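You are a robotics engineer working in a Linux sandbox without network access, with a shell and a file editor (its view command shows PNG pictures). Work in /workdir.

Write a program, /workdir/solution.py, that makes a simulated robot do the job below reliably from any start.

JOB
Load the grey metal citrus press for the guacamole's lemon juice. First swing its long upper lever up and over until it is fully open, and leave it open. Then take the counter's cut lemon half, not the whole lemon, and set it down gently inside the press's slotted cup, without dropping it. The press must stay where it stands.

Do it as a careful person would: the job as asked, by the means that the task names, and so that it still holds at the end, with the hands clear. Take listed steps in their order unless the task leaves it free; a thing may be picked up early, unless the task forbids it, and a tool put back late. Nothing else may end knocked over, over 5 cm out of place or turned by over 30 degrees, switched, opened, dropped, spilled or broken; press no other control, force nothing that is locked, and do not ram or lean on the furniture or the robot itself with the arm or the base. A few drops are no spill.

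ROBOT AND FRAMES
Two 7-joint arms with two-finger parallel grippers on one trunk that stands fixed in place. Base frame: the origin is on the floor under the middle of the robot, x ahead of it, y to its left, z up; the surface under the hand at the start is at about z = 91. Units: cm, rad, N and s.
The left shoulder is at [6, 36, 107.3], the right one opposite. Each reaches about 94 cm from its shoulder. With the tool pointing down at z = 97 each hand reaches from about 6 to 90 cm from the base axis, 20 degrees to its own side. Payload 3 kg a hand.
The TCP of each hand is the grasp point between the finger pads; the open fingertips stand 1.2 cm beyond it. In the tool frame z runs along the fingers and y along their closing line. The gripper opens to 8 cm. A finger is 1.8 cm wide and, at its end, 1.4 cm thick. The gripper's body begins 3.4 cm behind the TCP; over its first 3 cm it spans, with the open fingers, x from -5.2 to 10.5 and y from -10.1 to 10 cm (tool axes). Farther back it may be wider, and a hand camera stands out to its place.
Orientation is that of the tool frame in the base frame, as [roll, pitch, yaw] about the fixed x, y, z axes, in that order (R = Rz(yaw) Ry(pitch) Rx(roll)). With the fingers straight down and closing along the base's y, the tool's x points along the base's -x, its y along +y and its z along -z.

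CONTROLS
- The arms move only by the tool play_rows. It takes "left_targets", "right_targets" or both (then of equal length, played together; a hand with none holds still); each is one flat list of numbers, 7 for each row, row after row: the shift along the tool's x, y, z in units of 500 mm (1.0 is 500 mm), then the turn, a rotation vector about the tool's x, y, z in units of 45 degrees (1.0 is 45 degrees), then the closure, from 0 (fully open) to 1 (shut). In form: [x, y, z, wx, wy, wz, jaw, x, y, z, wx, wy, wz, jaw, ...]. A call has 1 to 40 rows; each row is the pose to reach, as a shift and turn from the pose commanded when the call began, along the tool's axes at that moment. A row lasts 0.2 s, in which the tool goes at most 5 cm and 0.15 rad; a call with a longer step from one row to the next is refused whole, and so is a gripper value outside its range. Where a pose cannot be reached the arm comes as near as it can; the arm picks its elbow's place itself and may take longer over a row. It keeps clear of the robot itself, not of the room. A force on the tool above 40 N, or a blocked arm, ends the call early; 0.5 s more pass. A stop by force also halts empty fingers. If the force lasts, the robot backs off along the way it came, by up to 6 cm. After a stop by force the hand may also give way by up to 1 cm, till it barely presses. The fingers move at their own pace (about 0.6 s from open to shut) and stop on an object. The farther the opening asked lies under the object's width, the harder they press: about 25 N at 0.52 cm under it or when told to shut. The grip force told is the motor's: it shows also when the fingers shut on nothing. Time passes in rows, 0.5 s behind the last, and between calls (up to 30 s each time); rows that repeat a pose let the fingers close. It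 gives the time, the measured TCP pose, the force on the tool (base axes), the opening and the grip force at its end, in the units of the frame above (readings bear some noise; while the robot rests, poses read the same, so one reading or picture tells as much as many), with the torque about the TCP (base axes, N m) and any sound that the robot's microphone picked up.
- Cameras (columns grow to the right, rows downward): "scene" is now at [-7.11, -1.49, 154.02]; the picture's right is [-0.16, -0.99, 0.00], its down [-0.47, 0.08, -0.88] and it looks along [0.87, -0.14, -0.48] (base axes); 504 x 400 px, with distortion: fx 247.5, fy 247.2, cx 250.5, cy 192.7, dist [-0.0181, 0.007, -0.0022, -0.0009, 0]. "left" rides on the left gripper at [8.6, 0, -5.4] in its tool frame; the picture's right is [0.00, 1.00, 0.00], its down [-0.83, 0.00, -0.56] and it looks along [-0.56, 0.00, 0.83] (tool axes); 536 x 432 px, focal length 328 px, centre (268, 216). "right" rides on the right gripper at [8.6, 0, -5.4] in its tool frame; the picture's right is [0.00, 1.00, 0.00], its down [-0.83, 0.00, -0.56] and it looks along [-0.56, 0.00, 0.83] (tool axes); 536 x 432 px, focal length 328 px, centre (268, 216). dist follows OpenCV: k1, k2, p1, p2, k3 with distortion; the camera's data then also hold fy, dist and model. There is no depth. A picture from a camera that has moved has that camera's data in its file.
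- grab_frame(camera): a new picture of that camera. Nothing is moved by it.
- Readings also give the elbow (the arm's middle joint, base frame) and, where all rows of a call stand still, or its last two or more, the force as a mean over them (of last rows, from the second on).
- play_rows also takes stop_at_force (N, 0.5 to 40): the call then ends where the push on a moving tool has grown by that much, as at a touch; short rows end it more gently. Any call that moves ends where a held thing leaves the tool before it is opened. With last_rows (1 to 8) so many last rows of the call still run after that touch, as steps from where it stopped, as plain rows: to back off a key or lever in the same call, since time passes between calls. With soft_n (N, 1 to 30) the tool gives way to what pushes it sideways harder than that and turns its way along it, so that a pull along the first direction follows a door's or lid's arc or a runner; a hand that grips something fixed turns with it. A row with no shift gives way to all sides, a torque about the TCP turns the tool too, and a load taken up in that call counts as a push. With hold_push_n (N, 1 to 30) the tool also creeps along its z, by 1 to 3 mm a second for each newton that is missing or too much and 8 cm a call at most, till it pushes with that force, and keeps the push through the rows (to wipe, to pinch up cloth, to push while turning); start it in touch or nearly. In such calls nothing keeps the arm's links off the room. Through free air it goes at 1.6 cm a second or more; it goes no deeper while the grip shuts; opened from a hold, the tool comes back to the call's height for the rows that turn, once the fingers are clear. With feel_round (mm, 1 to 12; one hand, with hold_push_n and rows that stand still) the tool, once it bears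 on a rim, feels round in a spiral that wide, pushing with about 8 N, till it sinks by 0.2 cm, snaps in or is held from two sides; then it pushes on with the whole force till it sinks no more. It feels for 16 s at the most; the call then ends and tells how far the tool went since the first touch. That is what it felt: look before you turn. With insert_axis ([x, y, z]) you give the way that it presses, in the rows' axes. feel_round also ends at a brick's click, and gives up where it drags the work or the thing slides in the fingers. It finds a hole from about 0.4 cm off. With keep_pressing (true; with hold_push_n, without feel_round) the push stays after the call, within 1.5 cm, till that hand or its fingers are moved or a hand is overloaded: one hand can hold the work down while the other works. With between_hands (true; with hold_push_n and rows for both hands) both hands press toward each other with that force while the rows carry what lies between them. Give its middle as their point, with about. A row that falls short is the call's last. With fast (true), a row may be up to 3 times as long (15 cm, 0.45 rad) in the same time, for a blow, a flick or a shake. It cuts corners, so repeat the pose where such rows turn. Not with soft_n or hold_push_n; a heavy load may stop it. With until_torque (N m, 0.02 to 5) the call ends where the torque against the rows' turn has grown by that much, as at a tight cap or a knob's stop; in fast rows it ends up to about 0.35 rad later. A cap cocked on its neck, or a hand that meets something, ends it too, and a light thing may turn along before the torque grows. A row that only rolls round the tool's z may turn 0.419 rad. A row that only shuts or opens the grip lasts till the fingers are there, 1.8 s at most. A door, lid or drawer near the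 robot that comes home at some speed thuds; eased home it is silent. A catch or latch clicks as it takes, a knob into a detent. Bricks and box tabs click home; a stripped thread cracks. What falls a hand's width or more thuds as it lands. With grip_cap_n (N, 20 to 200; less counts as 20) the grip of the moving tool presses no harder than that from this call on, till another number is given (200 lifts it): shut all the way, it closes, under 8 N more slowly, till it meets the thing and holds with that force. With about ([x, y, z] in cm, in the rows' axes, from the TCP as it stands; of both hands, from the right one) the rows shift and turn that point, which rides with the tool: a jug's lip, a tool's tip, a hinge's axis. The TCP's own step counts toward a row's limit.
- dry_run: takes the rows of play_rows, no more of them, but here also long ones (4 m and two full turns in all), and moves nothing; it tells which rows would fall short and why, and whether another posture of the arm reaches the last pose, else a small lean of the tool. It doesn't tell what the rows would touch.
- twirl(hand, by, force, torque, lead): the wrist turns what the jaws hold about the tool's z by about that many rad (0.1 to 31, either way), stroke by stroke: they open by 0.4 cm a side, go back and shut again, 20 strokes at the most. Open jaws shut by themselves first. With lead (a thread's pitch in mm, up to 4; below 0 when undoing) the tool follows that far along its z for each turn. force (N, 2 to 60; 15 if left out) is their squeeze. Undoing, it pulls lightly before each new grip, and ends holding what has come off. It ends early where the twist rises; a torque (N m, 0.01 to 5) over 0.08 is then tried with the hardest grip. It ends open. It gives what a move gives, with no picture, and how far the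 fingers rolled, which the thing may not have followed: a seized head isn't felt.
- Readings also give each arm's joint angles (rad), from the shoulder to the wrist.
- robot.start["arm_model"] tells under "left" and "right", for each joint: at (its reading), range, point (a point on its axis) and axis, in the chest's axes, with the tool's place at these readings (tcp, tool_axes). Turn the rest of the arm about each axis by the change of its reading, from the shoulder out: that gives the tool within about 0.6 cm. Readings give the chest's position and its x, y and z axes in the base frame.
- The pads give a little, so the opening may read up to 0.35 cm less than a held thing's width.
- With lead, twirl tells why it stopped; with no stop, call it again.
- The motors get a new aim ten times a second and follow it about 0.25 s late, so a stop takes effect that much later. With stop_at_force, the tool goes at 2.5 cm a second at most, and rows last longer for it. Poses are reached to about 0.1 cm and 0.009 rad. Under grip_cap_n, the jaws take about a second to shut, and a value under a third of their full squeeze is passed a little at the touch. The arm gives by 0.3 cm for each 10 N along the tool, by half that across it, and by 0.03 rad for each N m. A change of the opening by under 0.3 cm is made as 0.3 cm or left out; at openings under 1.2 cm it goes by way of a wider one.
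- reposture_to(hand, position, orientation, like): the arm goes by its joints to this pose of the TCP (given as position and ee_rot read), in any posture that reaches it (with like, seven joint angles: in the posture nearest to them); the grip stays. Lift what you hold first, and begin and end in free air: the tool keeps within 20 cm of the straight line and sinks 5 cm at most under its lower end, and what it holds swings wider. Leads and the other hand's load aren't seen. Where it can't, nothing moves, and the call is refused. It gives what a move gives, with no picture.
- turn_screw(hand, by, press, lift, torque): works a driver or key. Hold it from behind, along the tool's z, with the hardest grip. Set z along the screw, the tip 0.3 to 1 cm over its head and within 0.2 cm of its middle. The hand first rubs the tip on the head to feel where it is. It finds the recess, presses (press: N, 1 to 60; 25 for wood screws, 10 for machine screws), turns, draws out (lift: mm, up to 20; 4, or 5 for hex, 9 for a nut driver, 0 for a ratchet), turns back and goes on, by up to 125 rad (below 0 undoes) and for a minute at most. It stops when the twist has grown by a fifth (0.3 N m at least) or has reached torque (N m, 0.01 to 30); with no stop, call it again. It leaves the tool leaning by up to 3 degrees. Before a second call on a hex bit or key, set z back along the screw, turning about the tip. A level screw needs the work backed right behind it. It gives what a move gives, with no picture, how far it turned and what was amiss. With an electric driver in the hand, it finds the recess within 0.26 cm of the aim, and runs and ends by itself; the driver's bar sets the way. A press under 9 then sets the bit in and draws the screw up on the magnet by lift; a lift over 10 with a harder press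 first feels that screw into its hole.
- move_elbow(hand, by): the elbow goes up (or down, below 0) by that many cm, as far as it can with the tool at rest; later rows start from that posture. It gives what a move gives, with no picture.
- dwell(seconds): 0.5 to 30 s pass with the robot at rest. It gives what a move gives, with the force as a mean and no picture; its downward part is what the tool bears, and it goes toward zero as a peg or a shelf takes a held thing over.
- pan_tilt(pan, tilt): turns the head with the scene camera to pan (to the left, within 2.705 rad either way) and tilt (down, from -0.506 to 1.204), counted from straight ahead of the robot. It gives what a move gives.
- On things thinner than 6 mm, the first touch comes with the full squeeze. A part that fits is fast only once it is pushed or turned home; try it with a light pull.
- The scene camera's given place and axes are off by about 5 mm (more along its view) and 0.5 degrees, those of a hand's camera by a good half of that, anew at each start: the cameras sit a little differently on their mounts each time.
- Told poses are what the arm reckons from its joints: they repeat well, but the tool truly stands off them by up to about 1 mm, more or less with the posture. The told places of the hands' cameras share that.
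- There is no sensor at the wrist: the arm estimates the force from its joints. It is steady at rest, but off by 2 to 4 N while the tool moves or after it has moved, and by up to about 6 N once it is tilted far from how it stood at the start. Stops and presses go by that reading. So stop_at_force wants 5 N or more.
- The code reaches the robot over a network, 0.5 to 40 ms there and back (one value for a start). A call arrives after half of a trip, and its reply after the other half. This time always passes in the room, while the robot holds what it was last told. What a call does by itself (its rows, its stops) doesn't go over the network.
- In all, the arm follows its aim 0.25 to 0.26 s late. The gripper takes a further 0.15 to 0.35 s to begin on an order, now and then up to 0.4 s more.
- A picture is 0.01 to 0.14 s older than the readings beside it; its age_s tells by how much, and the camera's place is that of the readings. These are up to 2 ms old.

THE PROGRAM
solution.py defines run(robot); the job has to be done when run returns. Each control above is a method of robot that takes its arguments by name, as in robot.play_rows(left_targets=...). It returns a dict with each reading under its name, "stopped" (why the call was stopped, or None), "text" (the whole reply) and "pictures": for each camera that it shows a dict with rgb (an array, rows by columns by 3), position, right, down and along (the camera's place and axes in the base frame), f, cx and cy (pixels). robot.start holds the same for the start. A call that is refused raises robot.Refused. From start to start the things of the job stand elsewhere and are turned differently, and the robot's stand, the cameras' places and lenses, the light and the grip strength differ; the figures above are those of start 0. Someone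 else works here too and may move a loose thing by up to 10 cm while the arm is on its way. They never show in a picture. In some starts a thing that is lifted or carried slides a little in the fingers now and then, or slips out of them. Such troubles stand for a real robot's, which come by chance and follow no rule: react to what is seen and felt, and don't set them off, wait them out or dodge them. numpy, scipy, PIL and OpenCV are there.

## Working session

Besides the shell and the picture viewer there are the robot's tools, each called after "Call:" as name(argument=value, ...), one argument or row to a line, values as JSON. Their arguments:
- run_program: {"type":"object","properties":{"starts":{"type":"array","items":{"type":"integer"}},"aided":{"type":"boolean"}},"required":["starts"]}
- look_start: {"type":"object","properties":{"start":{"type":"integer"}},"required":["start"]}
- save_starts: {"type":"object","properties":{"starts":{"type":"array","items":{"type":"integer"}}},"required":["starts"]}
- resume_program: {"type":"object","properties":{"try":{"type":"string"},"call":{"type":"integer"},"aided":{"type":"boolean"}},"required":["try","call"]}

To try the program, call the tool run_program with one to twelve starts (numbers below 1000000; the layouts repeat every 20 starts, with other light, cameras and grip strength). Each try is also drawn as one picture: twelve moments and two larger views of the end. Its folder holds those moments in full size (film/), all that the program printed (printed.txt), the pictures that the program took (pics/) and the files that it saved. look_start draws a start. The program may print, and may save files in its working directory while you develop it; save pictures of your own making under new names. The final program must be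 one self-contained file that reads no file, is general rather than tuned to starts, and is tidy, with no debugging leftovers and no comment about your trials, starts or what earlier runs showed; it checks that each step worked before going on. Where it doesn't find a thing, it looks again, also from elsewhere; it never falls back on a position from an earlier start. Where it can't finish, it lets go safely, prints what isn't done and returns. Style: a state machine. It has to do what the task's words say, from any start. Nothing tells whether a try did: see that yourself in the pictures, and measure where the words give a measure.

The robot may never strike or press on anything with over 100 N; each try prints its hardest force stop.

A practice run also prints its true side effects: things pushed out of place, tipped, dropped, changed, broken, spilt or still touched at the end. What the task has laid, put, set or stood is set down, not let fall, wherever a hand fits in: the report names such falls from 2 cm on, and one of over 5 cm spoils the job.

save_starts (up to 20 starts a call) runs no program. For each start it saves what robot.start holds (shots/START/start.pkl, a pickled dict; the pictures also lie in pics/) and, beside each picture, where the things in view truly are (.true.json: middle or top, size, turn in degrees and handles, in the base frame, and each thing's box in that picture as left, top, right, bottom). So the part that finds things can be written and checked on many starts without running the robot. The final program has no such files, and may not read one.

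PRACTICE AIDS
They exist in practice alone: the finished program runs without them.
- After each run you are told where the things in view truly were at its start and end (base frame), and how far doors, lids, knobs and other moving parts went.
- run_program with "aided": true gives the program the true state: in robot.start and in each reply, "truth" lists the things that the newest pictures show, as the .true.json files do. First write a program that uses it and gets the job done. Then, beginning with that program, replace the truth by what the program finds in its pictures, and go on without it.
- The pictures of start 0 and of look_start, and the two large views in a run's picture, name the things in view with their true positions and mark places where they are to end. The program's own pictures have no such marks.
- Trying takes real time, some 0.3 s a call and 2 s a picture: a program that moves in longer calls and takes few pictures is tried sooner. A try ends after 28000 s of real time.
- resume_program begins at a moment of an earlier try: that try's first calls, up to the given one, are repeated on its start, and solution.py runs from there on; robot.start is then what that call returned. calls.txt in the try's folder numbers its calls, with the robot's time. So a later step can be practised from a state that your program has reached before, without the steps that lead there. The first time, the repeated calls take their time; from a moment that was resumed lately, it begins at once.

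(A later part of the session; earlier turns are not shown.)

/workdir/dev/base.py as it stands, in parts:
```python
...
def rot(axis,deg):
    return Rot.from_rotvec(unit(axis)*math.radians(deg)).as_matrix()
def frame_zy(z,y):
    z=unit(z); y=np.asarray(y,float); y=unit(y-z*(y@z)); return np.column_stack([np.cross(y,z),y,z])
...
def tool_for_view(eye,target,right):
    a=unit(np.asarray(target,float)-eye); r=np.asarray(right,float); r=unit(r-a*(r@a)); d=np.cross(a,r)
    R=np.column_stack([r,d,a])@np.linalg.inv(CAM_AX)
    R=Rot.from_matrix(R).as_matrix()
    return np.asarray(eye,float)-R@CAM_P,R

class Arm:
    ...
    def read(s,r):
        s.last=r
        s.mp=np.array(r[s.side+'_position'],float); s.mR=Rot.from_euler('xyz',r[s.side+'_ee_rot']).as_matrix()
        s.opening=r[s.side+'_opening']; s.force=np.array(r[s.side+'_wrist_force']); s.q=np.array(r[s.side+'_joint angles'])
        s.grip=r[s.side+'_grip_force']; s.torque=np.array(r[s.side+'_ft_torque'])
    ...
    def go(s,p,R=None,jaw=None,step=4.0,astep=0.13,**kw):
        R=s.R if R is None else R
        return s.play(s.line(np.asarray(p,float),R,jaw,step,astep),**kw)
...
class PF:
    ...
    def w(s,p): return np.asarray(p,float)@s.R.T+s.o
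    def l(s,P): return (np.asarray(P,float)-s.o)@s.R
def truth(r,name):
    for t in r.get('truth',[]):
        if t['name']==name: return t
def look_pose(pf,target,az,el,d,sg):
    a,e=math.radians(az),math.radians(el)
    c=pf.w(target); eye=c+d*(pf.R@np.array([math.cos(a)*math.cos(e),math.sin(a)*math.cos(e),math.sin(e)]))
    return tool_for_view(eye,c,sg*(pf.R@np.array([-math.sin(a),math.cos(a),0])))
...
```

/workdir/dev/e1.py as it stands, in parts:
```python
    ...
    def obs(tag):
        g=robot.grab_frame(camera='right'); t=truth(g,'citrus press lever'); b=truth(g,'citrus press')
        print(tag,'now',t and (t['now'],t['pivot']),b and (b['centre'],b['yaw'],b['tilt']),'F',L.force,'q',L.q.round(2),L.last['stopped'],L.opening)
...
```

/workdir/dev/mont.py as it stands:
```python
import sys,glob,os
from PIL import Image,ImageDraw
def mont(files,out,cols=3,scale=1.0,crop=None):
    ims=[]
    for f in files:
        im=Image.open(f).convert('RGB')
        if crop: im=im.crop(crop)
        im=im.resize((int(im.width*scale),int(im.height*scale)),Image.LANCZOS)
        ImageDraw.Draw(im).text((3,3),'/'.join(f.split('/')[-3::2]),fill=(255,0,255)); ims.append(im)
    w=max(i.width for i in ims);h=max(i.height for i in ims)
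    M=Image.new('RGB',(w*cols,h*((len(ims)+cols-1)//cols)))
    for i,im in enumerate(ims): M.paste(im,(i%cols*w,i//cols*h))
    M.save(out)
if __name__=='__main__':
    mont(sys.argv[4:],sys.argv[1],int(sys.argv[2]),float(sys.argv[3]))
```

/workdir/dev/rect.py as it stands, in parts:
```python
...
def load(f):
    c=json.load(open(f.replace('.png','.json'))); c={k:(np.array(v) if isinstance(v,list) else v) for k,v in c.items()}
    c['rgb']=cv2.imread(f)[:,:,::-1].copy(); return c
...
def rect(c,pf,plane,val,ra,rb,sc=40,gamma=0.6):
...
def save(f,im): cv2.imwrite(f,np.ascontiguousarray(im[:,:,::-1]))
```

```bash
cd /workdir && cat > dev/t3.py <<'E'
import sys; sys.path.insert(0,'/workdir/dev')
from base import *; from kin import *
L=Kin('left')
pf=PF(); q0=np.array([0.459,0.5,0.113,1.4,-0.386,0.6,-2.365])
for az,el,d in [(90,55,23),(90,72,22),(60,65,22),(30,60,22),(45,75,22),(10,70,22),(120,65,23)]:
  for ro in (-60,-30,0,30,60):
    a,e=math.radians(az),math.radians(el)
    c=pf.w([2.5,0,7]); eye=c+d*(pf.R@np.array([math.cos(a)*math.cos(e),math.sin(a)*math.cos(e),math.sin(e)]))
    P,R=tool_for_view(eye,c,rot(c-eye,ro)@pf.R@[-1,0,0])
    q,e=L.ik(P,R,q0); pts=L.fk(q,True)[2]
    if e<0.1: print(az,el,d,ro,pf.l(P).round(1),(pf.R.T@R)[:,1:].T.round(2).tolist(),q.round(2),round(e,2),pts[3].round(0),pts[4].round(0))
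E
python3 dev/t3.py
```

```text
90 55 23 -60 [-1.   9.5 17.1] [[-0.5, -0.71, 0.5], [0.49, -0.7, -0.51]] [ 1.01  0.45 -0.5   1.72 -1.17  0.48 -0.81] 0.0 [ 20.  21. 133.] [ 53.   4. 120.]
90 55 23 -30 [ 0.5 10.7 16.2] [[-0.87, -0.41, 0.29], [0.28, -0.87, -0.4]] [ 1.19  0.53 -0.85  1.71 -1.94  0.08 -0.42] 0.0 [ 19.  19. 132.] [ 55.   8. 121.]
90 55 23 0 [ 2.5 11.2 15.9] [[-1.0, -0.0, -0.0], [0.0, -0.94, -0.35]] [ 0.9   0.53 -0.53  2.01 -0.23 -0.58 -2.72] 0.01 [ 23.  21. 131.] [ 53.  14. 107.]
90 55 23 30 [ 4.5 10.7 16.2] [[-0.87, 0.41, -0.29], [-0.28, -0.87, -0.4]] [-0.07  0.57  0.39  1.84 -0.98 -0.45 -2.95] 0.01 [ 30.  34. 130.] [ 60.  21. 108.]
90 72 22 -60 [-1.   5.9 18.4] [[-0.5, -0.82, 0.27], [0.49, -0.52, -0.7]] [ 0.79  0.57 -0.23  1.41 -0.72  0.77 -1.42] 0.01 [ 24.  20. 130.] [ 56.  -1. 122.]
90 72 22 -30 [ 0.5  7.3 18. ] [[-0.87, -0.48, 0.15], [0.28, -0.72, -0.63]] [ 0.71  0.45 -0.24  1.68 -0.87  0.31 -1.76] 0.0 [ 23.  24. 132.] [ 56.   7. 120.]
90 72 22 0 [ 2.5  7.8 17.8] [[-1.0, -0.0, -0.0], [0.0, -0.79, -0.61]] [ 0.33  0.44  0.12  1.79 -0.56 -0.   -2.65] 0.01 [ 25.  28. 132.] [ 57.  13. 115.]
90 72 22 30 [ 4.5  7.3 18. ] [[-0.87, 0.48, -0.15], [-0.28, -0.72, -0.63]] [-0.35  0.67  0.92  1.74 -0.33  0.17 -3.65] 0.01 [ 30.  38. 129.] [ 59.  15. 116.]
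60 65 22 -60 [ 1.7  6.8 18.4] [[-0.49, -0.76, 0.42], [0.3, -0.6, -0.74]] [ 0.68  0.47 -0.18  1.59 -0.59  0.51 -1.5 ] 0.0 [ 24.  24. 132.] [ 57.   6. 121.]
60 65 22 -30 [ 3.2  8.1 17.6] [[-0.85, -0.4, 0.36], [0.1, -0.78, -0.62]] [ 0.57  0.43 -0.16  1.79 -0.6   0.03 -1.96] 0.01 [ 24.  26. 133.] [ 57.  13. 116.]
60 65 22 0 [ 5.2  8.4 17. ] [[-0.98, 0.08, 0.2], [-0.17, -0.83, -0.54]] [-0.17  0.55  0.65  1.86 -0.37 -0.13 -2.96] 0.0 [ 29.  35. 131.] [ 57.  16. 112.]
60 65 22 30 [ 7.2  7.7 16.8] [[-0.85, 0.53, -0.02], [-0.45, -0.73, -0.51]] [-0.61  1.01  1.24  1.75 -0.59  0.18 -3.65] 0.01 [ 34.  46. 122.] [ 61.  20. 112.]
30 60 22 -60 [ 4.8  5.5 18.9] [[-0.45, -0.77, 0.45], [0.08, -0.54, -0.84]] [ 0.43  0.51  0.05  1.48 -0.19  0.59 -1.9 ] 0.0 [ 26.  26. 131.] [ 61.   9. 123.]
30 60 22 -30 [ 6.2  6.8 17.9] [[-0.78, -0.38, 0.5], [-0.1, -0.71, -0.7]] [ 0.1   0.48  0.39  1.72 -0.01  0.19 -2.6 ] 0.0 [ 27.  31. 132.] [ 59.  13. 117.]
30 60 22 0 [ 8.   7.1 16.9] [[-0.9, 0.12, 0.42], [-0.36, -0.75, -0.56]] [-0.44  0.74  1.01  1.76  0.01  0.11 -3.39] 0.0 [ 31.  40. 128.] [ 60.  17. 114.]
30 60 22 30 [ 9.8  6.3 16.2] [[-0.78, 0.58, 0.22], [-0.61, -0.64, -0.46]] [-0.65  1.36  1.47  1.57 -0.7   0.5  -3.65] 0.01 [ 36.  48. 113.] [ 66.  23. 111.]
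45 75 22 -60 [ 1.4  4.4 19.5] [[-0.49, -0.83, 0.25], [0.33, -0.44, -0.83]] [ 0.62  0.62 -0.08  1.26 -0.44  0.87 -1.72] 0.0 [ 27.  22. 128.] [ 60.   2. 125.]
45 75 22 -30 [ 2.8  5.8 19. ] [[-0.85, -0.46, 0.25], [0.13, -0.64, -0.76]] [ 0.44  0.47  0.06  1.59 -0.41  0.4  -2.23] 0.0 [ 26.  26. 132.] [ 59.   8. 121.]
45 75 22 0 [ 4.8  6.3 18.5] [[-0.98, 0.03, 0.18], [-0.15, -0.71, -0.69]] [-0.01  0.52  0.54  1.69 -0.11  0.21 -3.12] 0.0 [ 28.  32. 131.] [ 59.  13. 118.]
45 75 22 30 [ 6.8  5.7 18.2] [[-0.85, 0.52, 0.06], [-0.43, -0.62, -0.66]] [-0.48  0.9   1.15  1.56 -0.4   0.45 -3.65] 0.0 [ 33.  42. 124.] [ 64.  18. 117.]
10 70 22 -60 [ 3.5  2.9 20. ] [[-0.47, -0.85, 0.22], [0.18, -0.34, -0.92]] [ 0.51  0.77  0.02  0.94 -0.24  1.1  -1.92] 0.01 [ 30.  22. 124.] [ 64.   3. 127.]
10 70 22 -30 [ 4.9  4.3 19.4] [[-0.82, -0.48, 0.32], [-0.01, -0.54, -0.84]] [ 0.29  0.56  0.21  1.41 -0.14  0.61 -2.47] 0.0 [ 28.  28. 130.] [ 62.   9. 123.]
10 70 22 0 [ 6.8  4.8 18.7] [[-0.94, 0.02, 0.34], [-0.28, -0.61, -0.74]] [-0.08  0.61  0.61  1.52  0.08  0.46 -3.24] 0.0 [ 30.  33. 129.] [ 63.  14. 120.]
10 70 22 30 [ 8.7  4.2 18. ] [[-0.82, 0.52, 0.26], [-0.54, -0.53, -0.65]] [-0.45  1.05  1.22  1.36 -0.36  0.69 -3.65] 0.0 [ 35.  42. 121.] [ 68.  20. 118.]
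120 65 23 -60 [-3.8  6.6 18. ] [[-0.49, -0.84, 0.23], [0.65, -0.53, -0.55]] [ 0.95  0.62 -0.33  1.39 -0.93  0.9  -1.21] 0.0 [ 22.  18. 129.] [ 53.  -6. 121.]
120 65 23 -30 [-2.4  8.1 17.7] [[-0.85, -0.53, 0.02], [0.45, -0.73, -0.51]] [ 0.9   0.46 -0.36  1.66 -1.21  0.48 -1.44] 0.0 [ 21.  21. 132.] [ 54.   3. 120.]
120 65 23 0 [-0.4  8.8 17.9] [[-0.98, -0.08, -0.2], [0.17, -0.83, -0.54]] [ 0.78  0.43 -0.38  1.73 -1.24  0.06 -1.91] 0.01 [ 23.  24. 133.] [ 57.  11. 119.]
120 65 23 30 [ 1.6  8.4 18.5] [[-0.85, 0.4, -0.36], [-0.1, -0.78, -0.62]] [ 0.03  0.46  0.47  1.82 -0.52  0.03 -3.34] 0.01 [ 27.  32. 132.] [ 57.  13. 116.]
```

```bash
cd /workdir && python3 - <<'E'
s=open('dev/e1.py').read()
i=s.index("    for az,el,d in")
s=s[:i]+'''    for az,el,d,ro in [(90,55,23,-15),(90,72,22,-15),(60,65,22,-30),(30,60,22,-30),(45,75,22,-20),(10,70,22,-20),(0,62,24,-25),(90,84,24,-15),(120,65,23,-20)]:
        a,e=math.radians(az),math.radians(el)
        c=pf.w([2.5,0,7]); eye=c+d*(pf.R@np.array([math.cos(a)*math.cos(e),math.sin(a)*math.cos(e),math.sin(e)]))
        L.go(*tool_for_view(eye,c,rot(c-eye,ro)@pf.R@[-1,0,0])); print(az,el,pf.l(L.p).round(1),L.q.round(2)); robot.grab_frame(camera='left')
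    obs('end')
'''
open('dev/e1.py','w').write(s)
E
cat dev/base.py dev/e1.py > solution.py
cat > dev/last.sh <<'E'
#!/bin/bash
d=$(ls -d /workdir/runs/* | tail -1); echo $d
E
chmod +x dev/last.sh
```

```text
(no output)
```

Call:
run_program(
  starts=[0],
  aided=true,
)

```text
start 0: the program ran to its end; ended at 49 s after 62 calls; force stops 0; side effects: none; picture: runs/005_start0/film.png
truly, at the start (base frame, cm): citrus press lever middle [82.4, -1.6, 99.4], turned to 143.0 degrees (shut 143.0, open 0.0); lemon half middle [57.8, 3.7, 92.6]; peeled avocado half middle [71.9, -23.5, 95.0]; peeled avocado half middle [67.4, -26.4, 92.9]; green chilli piece middle [73.3, -28.6, 95.4]; tomato piece middle [74.0, -29.0, 96.0]; tomato piece middle [73.7, -27.6, 95.4]; tomato piece middle [74.5, -26.2, 95.5]; tomato piece middle [73.3, -30.1, 95.4]; peeled avocado half middle [70.8, -19.7, 92.9]; green chilli piece middle [74.6, -30.7, 96.0]; tomato piece middle [75.6, -29.8, 96.3]; tomato piece middle [75.4, -27.7, 95.8]; avocado chunk middle [71.7, -27.9, 93.7]; tomato piece middle [76.6, -28.4, 96.2]; tomato piece middle [76.0, -31.3, 96.5]
truly, at the end (base frame, cm): citrus press lever middle [78.1, -9.5, 104.0], turned to -0.0 degrees (shut 143.0, open 0.0); lemon half middle [57.8, 3.7, 92.6]; citrus press cup top [81.4, -3.8, 93.6], turned -120.0 degrees; slotted strainer middle [82.4, -2.5, 96.2], turned -120.0 degrees; citrus press middle [84.5, 1.5, 96.0], turned -120.0 degrees; peeled avocado half middle [70.8, -19.7, 92.9]; tablespoon middle [82.6, -21.5, 97.2], turned 169.0 degrees; peeled avocado half middle [77.2, -19.9, 92.9]; tomato piece middle [76.9, -22.7, 95.3]; tomato piece middle [79.1, -22.3, 95.3]; peeled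 avocado half middle [71.9, -23.5, 95.0]; tomato piece middle [77.3, -24.3, 95.2]; tomato piece middle [78.8, -24.2, 95.5]; tomato piece middle [75.9, -24.9, 95.1]; avocado chunk middle [78.9, -23.4, 93.7]; tomato piece middle [74.5, -26.2, 95.5]
truly, parts that move: citrus press lever turns from 143 (shut) to 0 (open) degrees: 143 at the start, -0 to 143 on the way, -0 at the end; pepper mill head turns from 0 (shut) to 360 (open) degrees: 0 at the start, 0 to 0 on the way, 0 at the end
84.2, 1.8, 96.0], -118.0, 0) F [-2.6  0.1 -2.5] q [ 0.12  0.84  0.23  1.41 -0.39 -0.32 -1.71] None 3.2
45 now (97.6, [80.0, -6.2, 100.2]) ([84.2, 1.8, 96.0], -118.0, 0) F [-1.3  0.2 -2. ] q [ 0.22  0.75  0.11  1.42 -0.5  -0.27 -1.84] None 3.2
40 now (103.0, [80.0, -6.2, 100.2]) ([84.2, 1.8, 96.0], -118.0, 0) F [-1.7 -0.1 -0.8] q [ 0.18  0.77  0.15  1.42 -0.48 -0.28 -1.8 ] None 3.2
45 now (97.5, [80.0, -6.2, 100.2]) ([84.2, 1.8, 96.0], -118.0, 0) F [-2.7 -0.5 -3. ] q [ 0.22  0.75  0.12  1.42 -0.5  -0.26 -1.83] None 3.2
70 now (72.3, [80.0, -6.2, 100.2]) ([84.3, 1.8, 96.0], -118.0, 0) F [-2.   1.2 -1.5] q [ 0.39  0.67 -0.05  1.41 -0.64 -0.2  -1.97] None 3.2
95 now (47.3, [80.0, -6.2, 100.2]) ([84.3, 1.8, 96.0], -118.0, 0) F [-1.6  0.  -1.3] q [ 0.62  0.66 -0.26  1.38 -0.77 -0.16 -2.06] None 3.17
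110 now (26.3, [80.0, -6.2, 100.2]) ([84.3, 1.8, 96.0], -118.0, 0) F [-2.5 -0.6 -1.5] q [ 0.78  0.69 -0.41  1.38 -0.72 -0.16 -2.22] None 3.17
125 now (11.8, [80.0, -6.2, 100.2]) None F [-3.2 -0.1 -1.9] q [ 0.91  0.74 -0.55  1.35 -0.8  -0.16 -2.26] None 3.17
135 now (2.0, [80.0, -6.2, 100.2]) None F [-1.4 -0.3 -1.3] q [ 0.97  0.79 -0.62  1.32 -0.86 -0.16 -2.29] None 3.17
140 now (-0.0, [80.0, -6.2, 100.2]) None F [-2.   0.2 -0.6] q [ 1.02  0.82 -0.69  1.31 -0.88 -0.17 -2.28] None 3.17
143 now (-0.0, [79.9, -6.4, 100.2]) None F [-2.  -0.7 -0.6] q [ 1.04  0.84 -0.72  1.3  -0.89 -0.17 -2.28] None 3.2
145 now (-0.0, [79.8, -6.6, 100.2]) None F [-1.6 -0.4  0.5] q [ 1.06  0.86 -0.74  1.3  -0.9  -0.18 -2.28] None 3.2
rel now (-0.0, [80.0, -6.2, 100.2]) None F [-1.5 -0.3 -1.4] q [ 1.02  0.84 -0.7   1.3  -0.9  -0.17 -2.29] None 3.2
out now (-0.0, [79.9, -6.3, 100.2]) None F [-0.4 -0.4 -1.2] q [ 1.44  0.78 -1.17  1.67 -0.86 -0.35 -2.18] None 3.17
90 55 [ 1.4 11.1 16. ] [ 1.44  0.9  -1.28  1.95 -0.56 -0.54 -1.67]
90 72 [ 1.4  7.6 17.9] [ 0.62  0.44 -0.2   1.74 -0.8   0.1  -2.09]
60 65 [ 3.2  8.1 17.6] [ 0.55  0.43 -0.15  1.79 -0.64  0.03 -1.93]
30 60 [ 6.2  6.8 17.9] [ 0.02  0.5   0.47  1.72 -0.16  0.19 -2.5 ]
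45 75 [ 3.5  6.1 18.8] [ 0.24  0.48  0.25  1.65 -0.43  0.3  -2.42]
10 70 [ 5.5  4.6 19.2] [ 0.08  0.57  0.46  1.47 -0.18  0.53 -2.65]
0 62 [ 7.9  3.7 20.8] [ 0.04  0.64  0.49  1.29 -0.08  0.74 -2.63]
90 84 [ 1.4  5.4 21.2] [ 0.3   0.49  0.26  1.52 -0.57  0.52 -2.44]
120 65 [-1.7  8.4 17.7] [ 0.68  0.42 -0.15  1.69 -1.38  0.41 -1.51]
end now (-0.0, [79.9, -6.3, 100.2]) ([84.5, 1.5, 96.0], -120.0, 0) F [-1.2  1.4 -1. ] q [ 0.68  0.42 -0.15  1.69 -1.38  0.41 -1.51] None 7.97
```

```bash
cd /workdir && d=$(dev/last.sh); head -20 $d/printed.txt; G=($(ls $d/pics/*_left.png)); python3 dev/mont.py pics/a.png 3 1.2 ${G[@]:4:9}
```

```text
R [ 0.325 -0.757  0.054  2.454  0.065  0.908 -0.047]
pre now (143.0, [80.0, -6.2, 100.2]) ([84.1, 1.8, 96.0], -117.0, 0) F [-1.5 -0.6 -0.1] q [-0.02  0.62  0.37  1.7  -0.18  0.   -1.51] None 3.17
in now (143.0, [80.0, -6.2, 100.2]) ([84.1, 1.8, 96.0], -117.0, 0) F [-3.3  0.7 -1. ] q [ 0.09  0.87  0.3   1.37 -0.2   0.06 -1.51] None 3.17
3 now (139.0, [80.0, -6.2, 100.2]) ([84.1, 1.8, 96.0], -117.0, 0) F [-1.9 -1.3 -3.2] q [ 0.09  0.87  0.31  1.36 -0.23  0.04 -1.55] None 3.2
10 now (132.3, [80.0, -6.2, 100.2]) ([84.2, 1.8, 96.0], -117.0, 0) F [-2.1  0.9 -3.1] q [ 0.07  0.86  0.33  1.39 -0.3  -0.07 -1.62] None 3.2
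25 now (117.5, [80.0, -6.2, 100.2]) ([84.2, 1.8, 96.0], -118.0, 0) F [-2.6  0.1 -2.5] q [ 0.12  0.84  0.23  1.41 -0.39 -0.32 -1.71] None 3.2
45 now (97.6, [80.0, -6.2, 100.2]) ([84.2, 1.8, 96.0], -118.0, 0) F [-1.3  0.2 -2. ] q [ 0.22  0.75  0.11  1.42 -0.5  -0.27 -1.84] None 3.2
40 now (103.0, [80.0, -6.2, 100.2]) ([84.2, 1.8, 96.0], -118.0, 0) F [-1.7 -0.1 -0.8] q [ 0.18  0.77  0.15  1.42 -0.48 -0.28 -1.8 ] None 3.2
45 now (97.5, [80.0, -6.2, 100.2]) ([84.2, 1.8, 96.0], -118.0, 0) F [-2.7 -0.5 -3. ] q [ 0.22  0.75  0.12  1.42 -0.5  -0.26 -1.83] None 3.2
70 now (72.3, [80.0, -6.2, 100.2]) ([84.3, 1.8, 96.0], -118.0, 0) F [-2.   1.2 -1.5] q [ 0.39  0.67 -0.05  1.41 -0.64 -0.2  -1.97] None 3.2
95 now (47.3, [80.0, -6.2, 100.2]) ([84.3, 1.8, 96.0], -118.0, 0) F [-1.6  0.  -1.3] q [ 0.62  0.66 -0.26  1.38 -0.77 -0.16 -2.06] None 3.17
110 now (26.3, [80.0, -6.2, 100.2]) ([84.3, 1.8, 96.0], -118.0, 0) F [-2.5 -0.6 -1.5] q [ 0.78  0.69 -0.41  1.38 -0.72 -0.16 -2.22] None 3.17
125 now (11.8, [80.0, -6.2, 100.2]) None F [-3.2 -0.1 -1.9] q [ 0.91  0.74 -0.55  1.35 -0.8  -0.16 -2.26] None 3.17
135 now (2.0, [80.0, -6.2, 100.2]) None F [-1.4 -0.3 -1.3] q [ 0.97  0.79 -0.62  1.32 -0.86 -0.16 -2.29] None 3.17
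140 now (-0.0, [80.0, -6.2, 100.2]) None F [-2.   0.2 -0.6] q [ 1.02  0.82 -0.69  1.31 -0.88 -0.17 -2.28] None 3.17
143 now (-0.0, [79.9, -6.4, 100.2]) None F [-2.  -0.7 -0.6] q [ 1.04  0.84 -0.72  1.3  -0.89 -0.17 -2.28] None 3.2
145 now (-0.0, [79.8, -6.6, 100.2]) None F [-1.6 -0.4  0.5] q [ 1.06  0.86 -0.74  1.3  -0.9  -0.18 -2.28] None 3.2
rel now (-0.0, [80.0, -6.2, 100.2]) None F [-1.5 -0.3 -1.4] q [ 1.02  0.84 -0.7   1.3  -0.9  -0.17 -2.29] None 3.2
out now (-0.0, [79.9, -6.3, 100.2]) None F [-0.4 -0.4 -1.2] q [ 1.44  0.78 -1.17  1.67 -0.86 -0.35 -2.18] None 3.17
90 55 [ 1.4 11.1 16. ] [ 1.44  0.9  -1.28  1.95 -0.56 -0.54 -1.67]
```

View /workdir/pics/a.png

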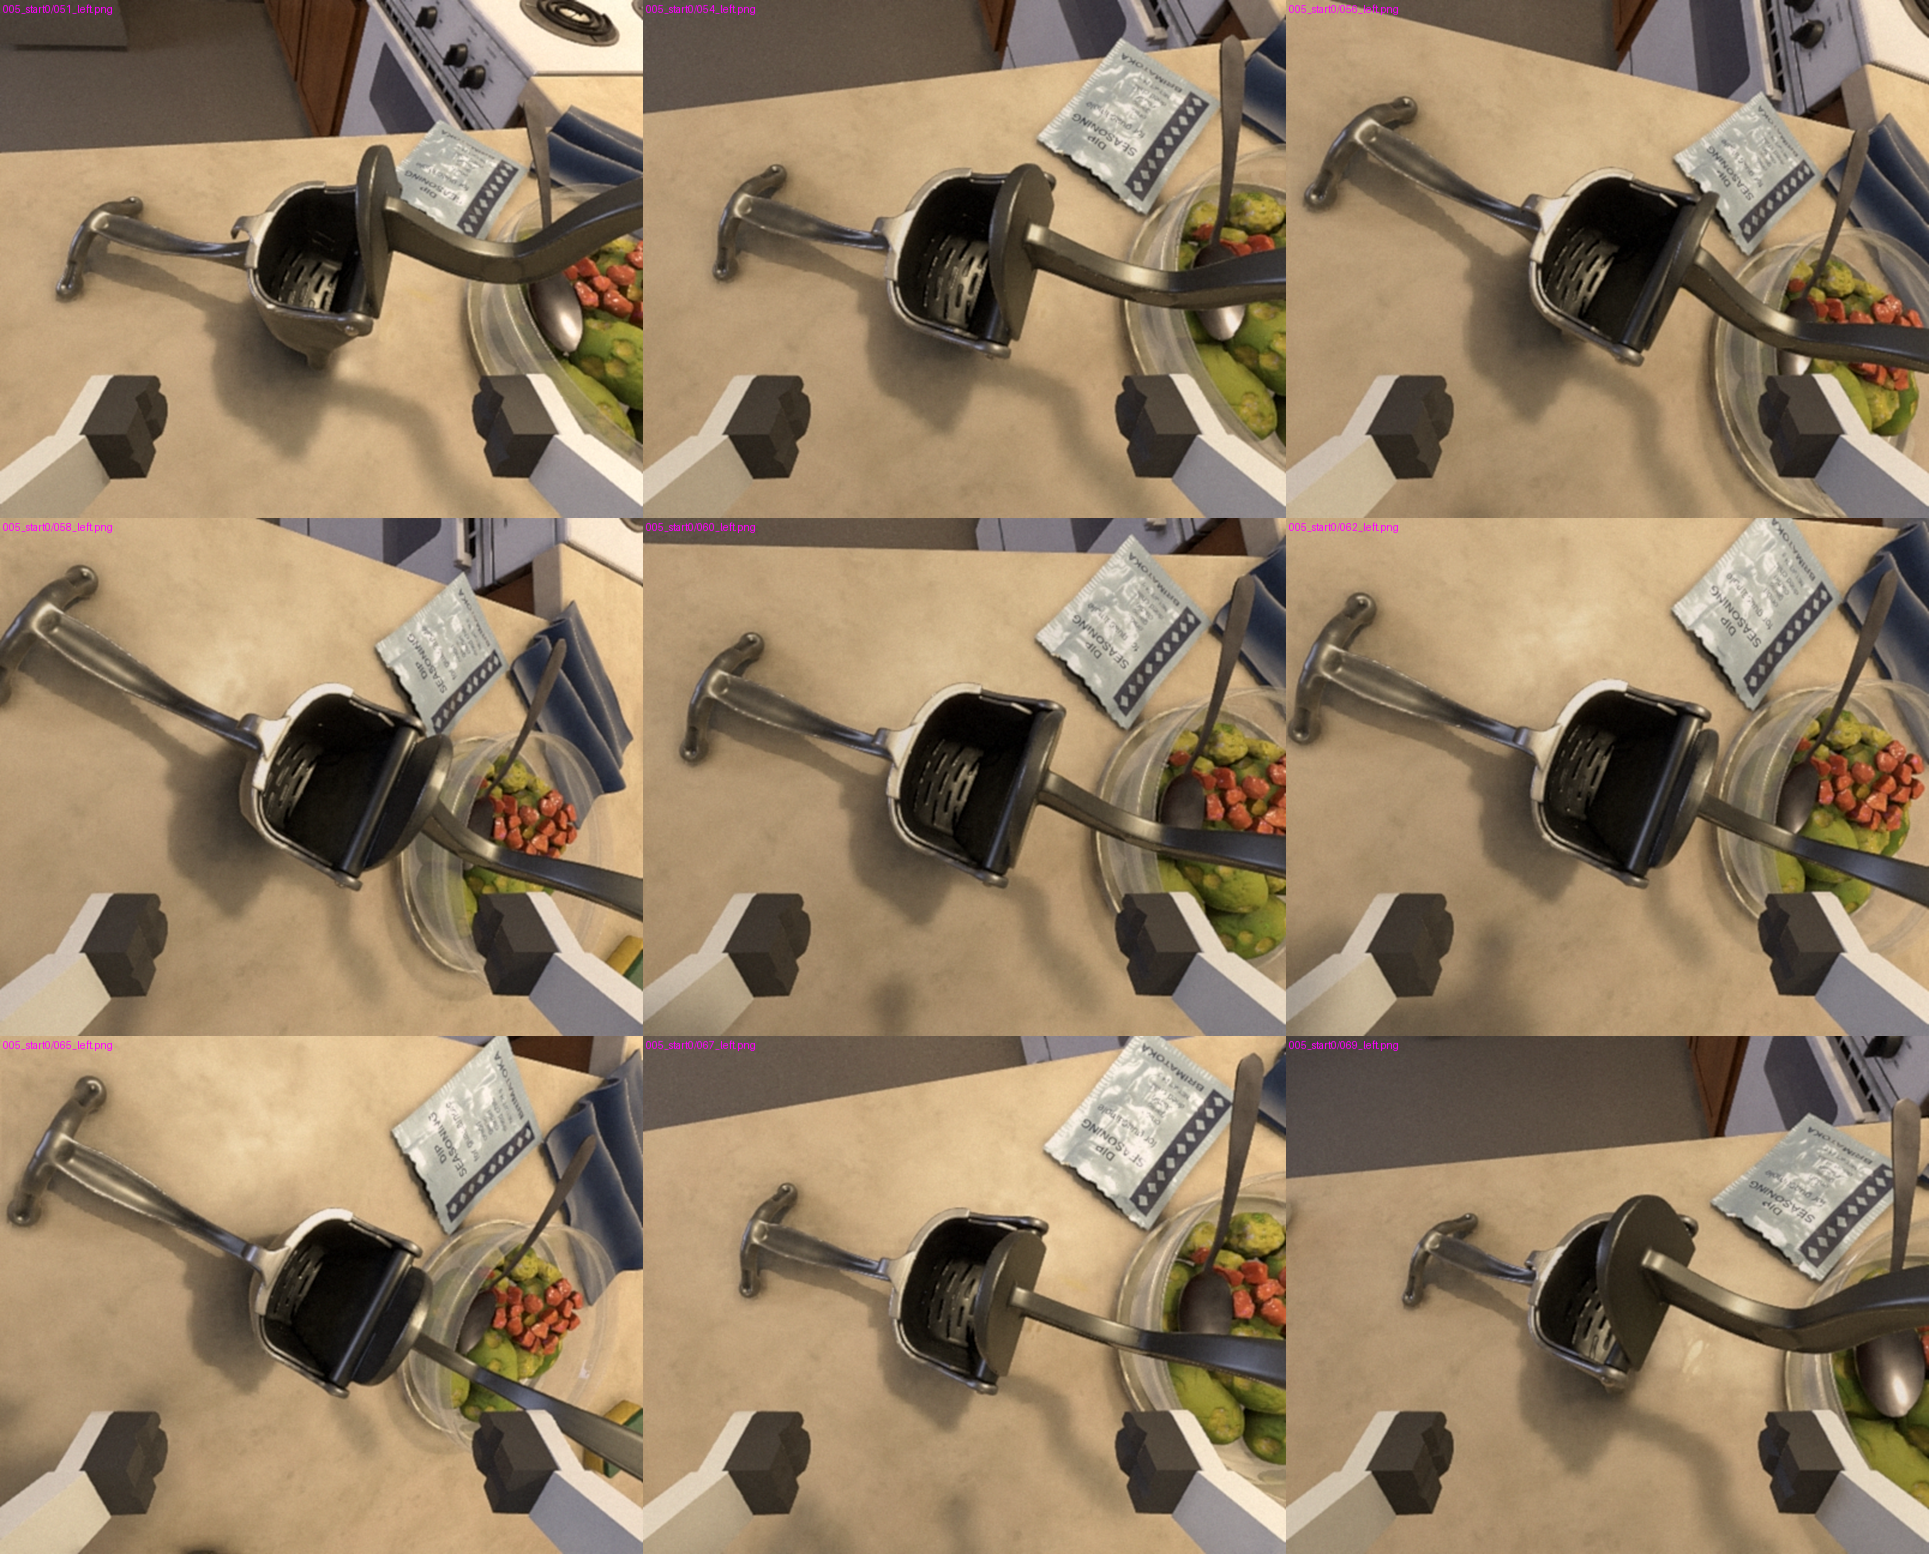

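```bash
cd /workdir && cat > dev/t2.py <<'E'
import sys; sys.path.insert(0,'/workdir/dev')
from rect import *
pf=PF(79.95,-6.28,60.0); d='runs/005_start0/pics/'
ims=[]
for n,pl,val,ra,rb in [('054','uv',8.0,(-3,9),(-6,6)),('060','uv',8.0,(-3,9),(-6,6)),('062','uv',8.0,(-3,9),(-6,6)),('054','uv',2.0,(-3,9),(-6,6)),('060','uv',2.0,(-3,9),(-6,6)),('062','uv',2.0,(-3,9),(-6,6))]:
    c=load(d+n+'_left.png'); print(n,pf.l(c['position']).round(1))
    ims.append(rect(c,pf,pl,val,ra,rb,sc=50,gamma=0.45))
save('pics/a.png',np.vstack([np.hstack(ims[:3]),np.hstack(ims[3:])]))
c=load(d+'051_left.png');print(pf.l(c['position']).round(1))
save('pics/b.png',np.hstack([rect(c,pf,'uz',0,(-12,9),(0,21),sc=35,gamma=0.5),rect(load(d+'054_left.png'),pf,'uz',0,(-12,9),(0,21),sc=35,gamma=0.5)]))
E
python3 dev/t2.py
```

```text
054 [ 2.3  7.2 28.1]
060 [ 6.4  4.6 28.4]
062 [ 9.9  2.  27.9]
054 [ 2.3  7.2 28.1]
060 [ 6.4  4.6 28.4]
062 [ 9.9  2.  27.9]
[ 1.9 13.5 25.9]
```

View /workdir/pics/a.png

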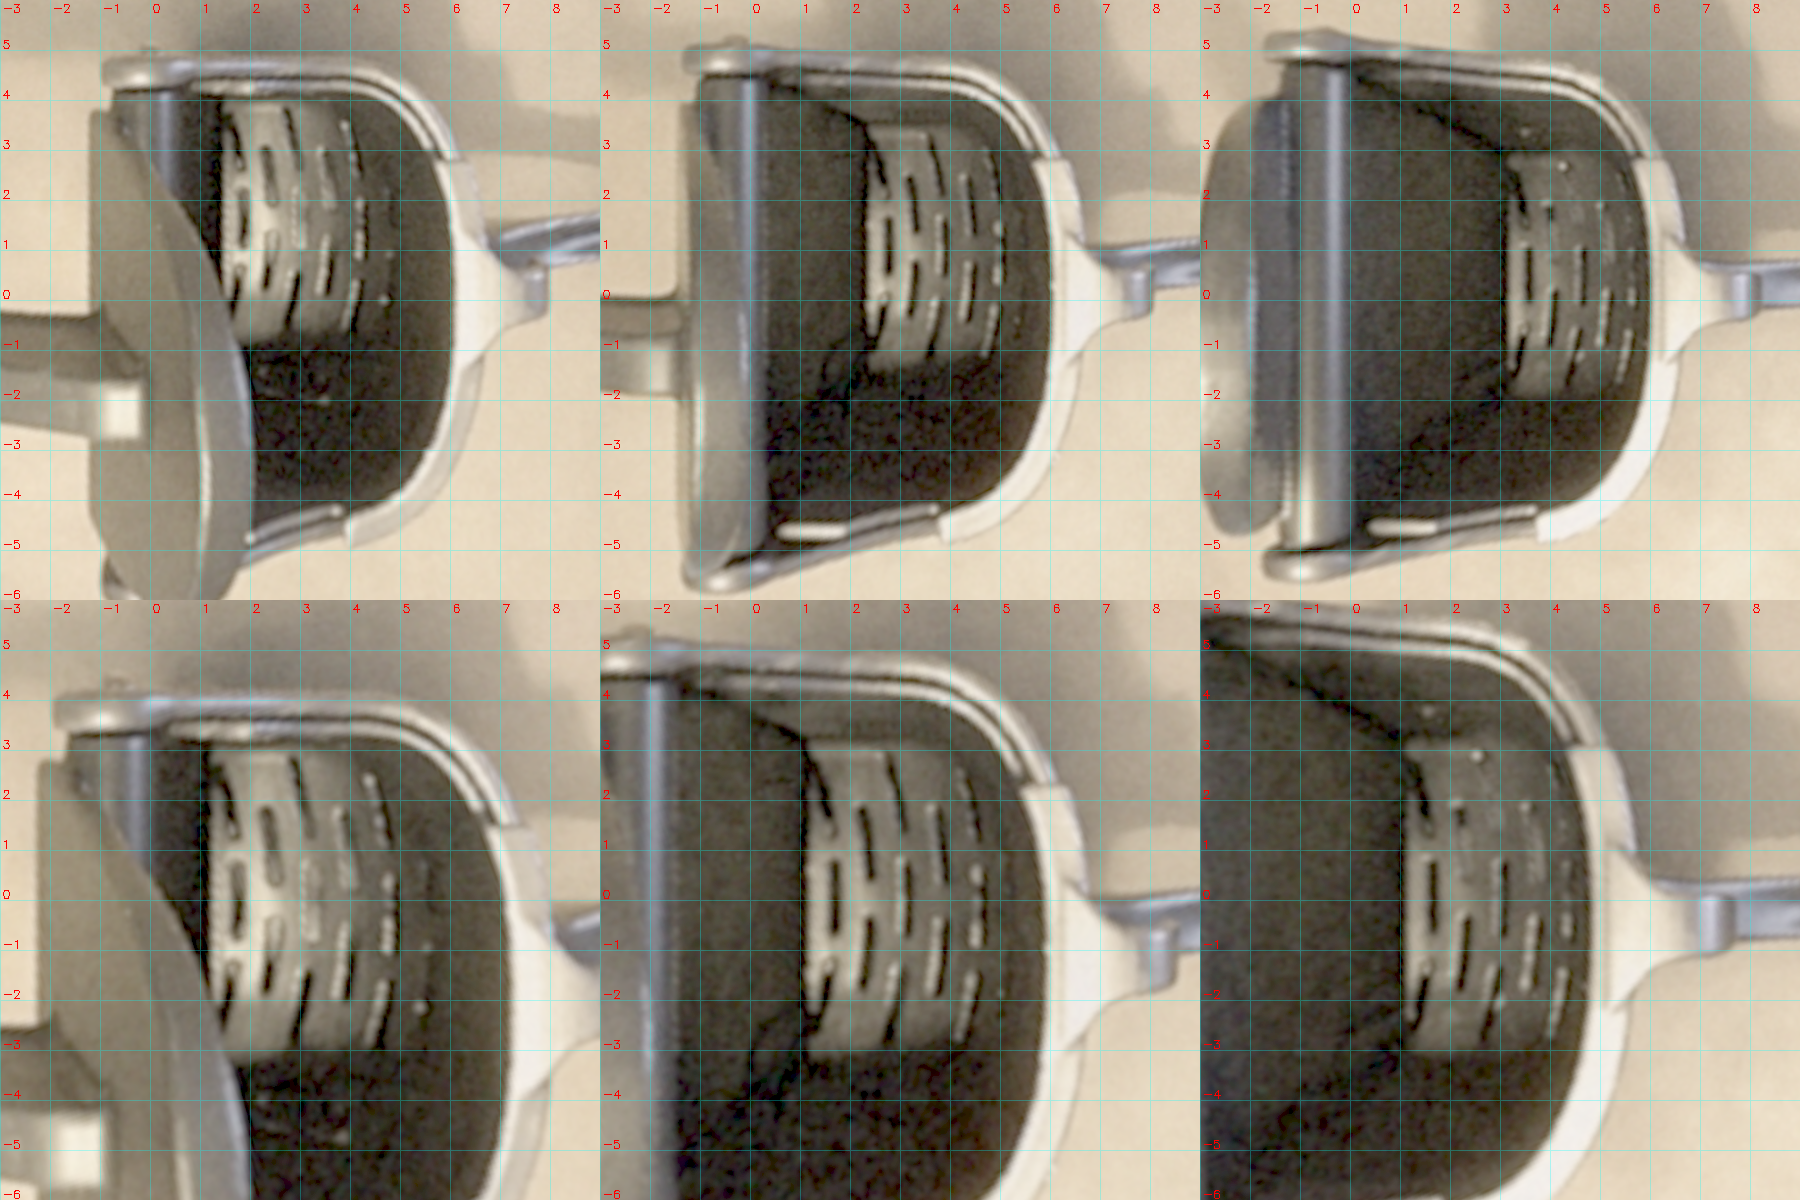

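View /workdir/pics/b.png

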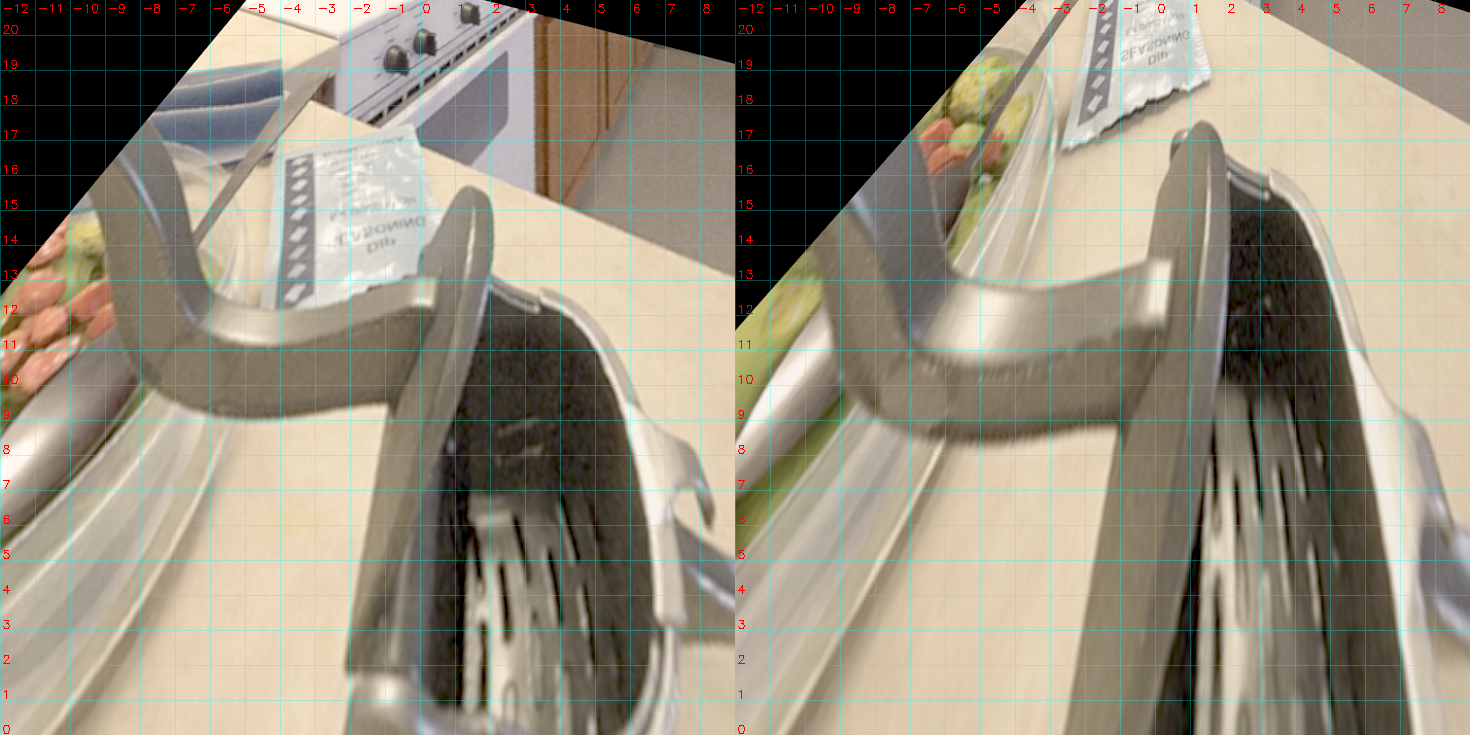

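```bash
cd /workdir && cat > dev/e2.py <<'E'
def run(robot):
    L=Arm(robot,'left'); Rr=Arm(robot,'right')
    t=truth(robot.start,'lemon half'); c=np.array(t['centre']); print(t)
    pf=PF(c[0],c[1],0)
    for az,el,d in [(180,55,18),(120,30,18),(150,22,18),(180,20,18),(210,22,18),(240,30,18),(100,45,18)]:
        L.go(*look_pose(pf,[0,0,5],az,el,d,-1)); print(az,el,L.p.round(1),L.q.round(2)); g=robot.grab_frame(camera='left')
    print(truth(g,'lemon half'))
    # the right hand, seen by the left camera
    L.go([50,25,115],frame_zy([0,0,-1],[0,1,0]))
    Rr.go([55,-8,115],frame_zy([0,0,-1],[0,1,0]),jaw=0.5)
    L.go(*tool_for_view(np.array([55,22,118.]),[55,-8,118],[1,0,0])); print(L.q,L.e); g=robot.grab_frame(camera='left'); print(g['right_position'],g['right_ee_rot'])
    Rr.go([55,-8,115],frame_zy([0,0,-1],[1,0,0]));g=robot.grab_frame(camera='left'); print(g['right_position'],g['right_ee_rot'])
    Rr.go([55,-8,115],frame_zy([0,1,-1],[1,0,0]));g=robot.grab_frame(camera='left'); print(g['right_position'],g['right_ee_rot'])
    Rr.go([55,-8,118],frame_zy([0,1,0],[1,0,0]));g=robot.grab_frame(camera='left'); print(g['right_position'],g['right_ee_rot'])
E
cat dev/base.py dev/e2.py > solution.py
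```

```text
(no output)
```

Call:
run_program(
  starts=[0],
  aided=true,
)

```text
start 0: the program crashed; ended at 25 s after 18 calls; force stops 0; side effects: none; picture: runs/006_start0/film.png
truly, at the start (base frame, cm): citrus press lever middle [82.4, -1.6, 99.4], turned to 143.0 degrees (shut 143.0, open 0.0); lemon half middle [57.8, 3.7, 92.6]; peeled avocado half middle [71.9, -23.5, 95.0]; peeled avocado half middle [67.4, -26.4, 92.9]; green chilli piece middle [73.3, -28.6, 95.4]; tomato piece middle [74.0, -29.0, 96.0]; tomato piece middle [73.7, -27.6, 95.4]; tomato piece middle [74.5, -26.2, 95.5]; tomato piece middle [73.3, -30.1, 95.4]; peeled avocado half middle [70.8, -19.7, 92.9]; green chilli piece middle [74.6, -30.7, 96.0]; tomato piece middle [75.6, -29.8, 96.3]; tomato piece middle [75.4, -27.7, 95.8]; avocado chunk middle [71.7, -27.9, 93.7]; tomato piece middle [76.6, -28.4, 96.2]; tomato piece middle [76.0, -31.3, 96.5]
truly, at the end (base frame, cm): citrus press lever middle [82.4, -1.6, 99.4], turned to 143.0 degrees (shut 143.0, open 0.0); lemon half middle [57.8, 3.7, 92.6]; peeled avocado half middle [70.8, -19.7, 92.9]; peeled avocado half middle [71.9, -23.5, 95.0]; peeled avocado half middle [67.4, -26.4, 92.9]; tomato piece middle [76.9, -22.7, 95.3]; slotted strainer middle [82.2, -2.3, 96.2], turned -117.0 degrees; tomato piece middle [74.5, -26.2, 95.5]; potato masher middle [58.0, 32.0, 94.0], turned 95.0 degrees; peeled avocado half middle [77.2, -19.9, 92.9]; tomato piece middle [75.9, -24.9, 95.1]; tomato piece middle [73.7, -27.6, 95.4]; avocado chunk middle [71.7, -27.9, 93.7]; green chilli piece middle [73.3, -28.6, 95.4]; clear food tub middle [74.2, -26.0, 94.6], turned -90.0 degrees; tomato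 piece middle [77.3, -24.3, 95.2]
truly, parts that move: citrus press lever turns from 143 (shut) to 0 (open) degrees: 143 at the start, 143 to 143 on the way, 143 at the end
{'name': 'lemon half', 'centre': [57.8, 3.7, 92.6], 'corners': [[60.1, 2.5, 93.5], [58.1, 7.0, 93.0], [55.5, 4.8, 93.4], [57.2, 0.4, 92.9]], 'top_z': 93.5}
180 55 [ 56.1   3.7 105.4] [ 0.36  0.16  0.22  1.92 -0.04  1.07  0.6 ]
120 30 [ 55.1   8.5 103.9] [ 0.31 -0.06  0.18  2.34  0.5   0.52 -0.95]
150 22 [ 52.1   7.  103. ] [ 0.17 -0.12  0.41  2.55  0.1   0.11 -0.03]
180 20 [ 51.    3.7 102.8] [-0.4  -0.14  1.02  2.42 -0.73  0.37  1.29]
210 22 [ 52.1   0.4 103. ] [-0.28  0.22  1.12  2.1  -0.95  1.04  1.9 ]
240 30 [ 55.1  -1.1 103.9] [ 0.44  0.31  0.36  1.76 -0.57  1.27  2.07]
100 45 [ 57.2   6.9 105. ] [ 0.06  0.09  0.43  2.05  0.14  0.89 -0.99]
{'name': 'lemon half', 'centre': [57.8, 3.7, 92.6], 'corners': [[60.1, 2.5, 93.5], [58.1, 7.0, 93.0], [55.5, 4.8, 93.4], [57.2, 0.4, 92.9]], 'top_z': 93.5}
[ 0.278 -0.195 -0.093  2.1    1.019  1.229 -1.756] (array([ 0.03, -0.03,  0.04]), 0.004)
Traceback (most recent call last):
  File "solution.py", line 98, in run
    L.go(*tool_for_view(np.array([55,22,118.]),[55,-8,118],[1,0,0])); print(L.q,L.e); g=robot.grab_frame(camera='left'); print(g['right_position'],g['right_ee_rot'])
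                                                                                                                               ~^^^^^^^^^^^^^^^^^^
KeyError: 'right_position'
```

```bash
cd /workdir && d=$(dev/last.sh); G=($(ls $d/pics/*_left.png)); echo ${G[@]}; python3 -c "
import sys; sys.path.insert(0,'dev')
from mont import *
G='${G[*]}'.split()
mont(G[1:8],'pics/a.png',4,2.0,(148,40,388,230))
mont(G[8:12],'pics/b.png',2,1.4)
"
```

```text
/workdir/runs/006_start0/pics/000_left.png /workdir/runs/006_start0/pics/002_left.png /workdir/runs/006_start0/pics/005_left.png /workdir/runs/006_start0/pics/007_left.png /workdir/runs/006_start0/pics/009_left.png /workdir/runs/006_start0/pics/011_left.png /workdir/runs/006_start0/pics/014_left.png /workdir/runs/006_start0/pics/016_left.png /workdir/runs/006_start0/pics/022_left.png
```

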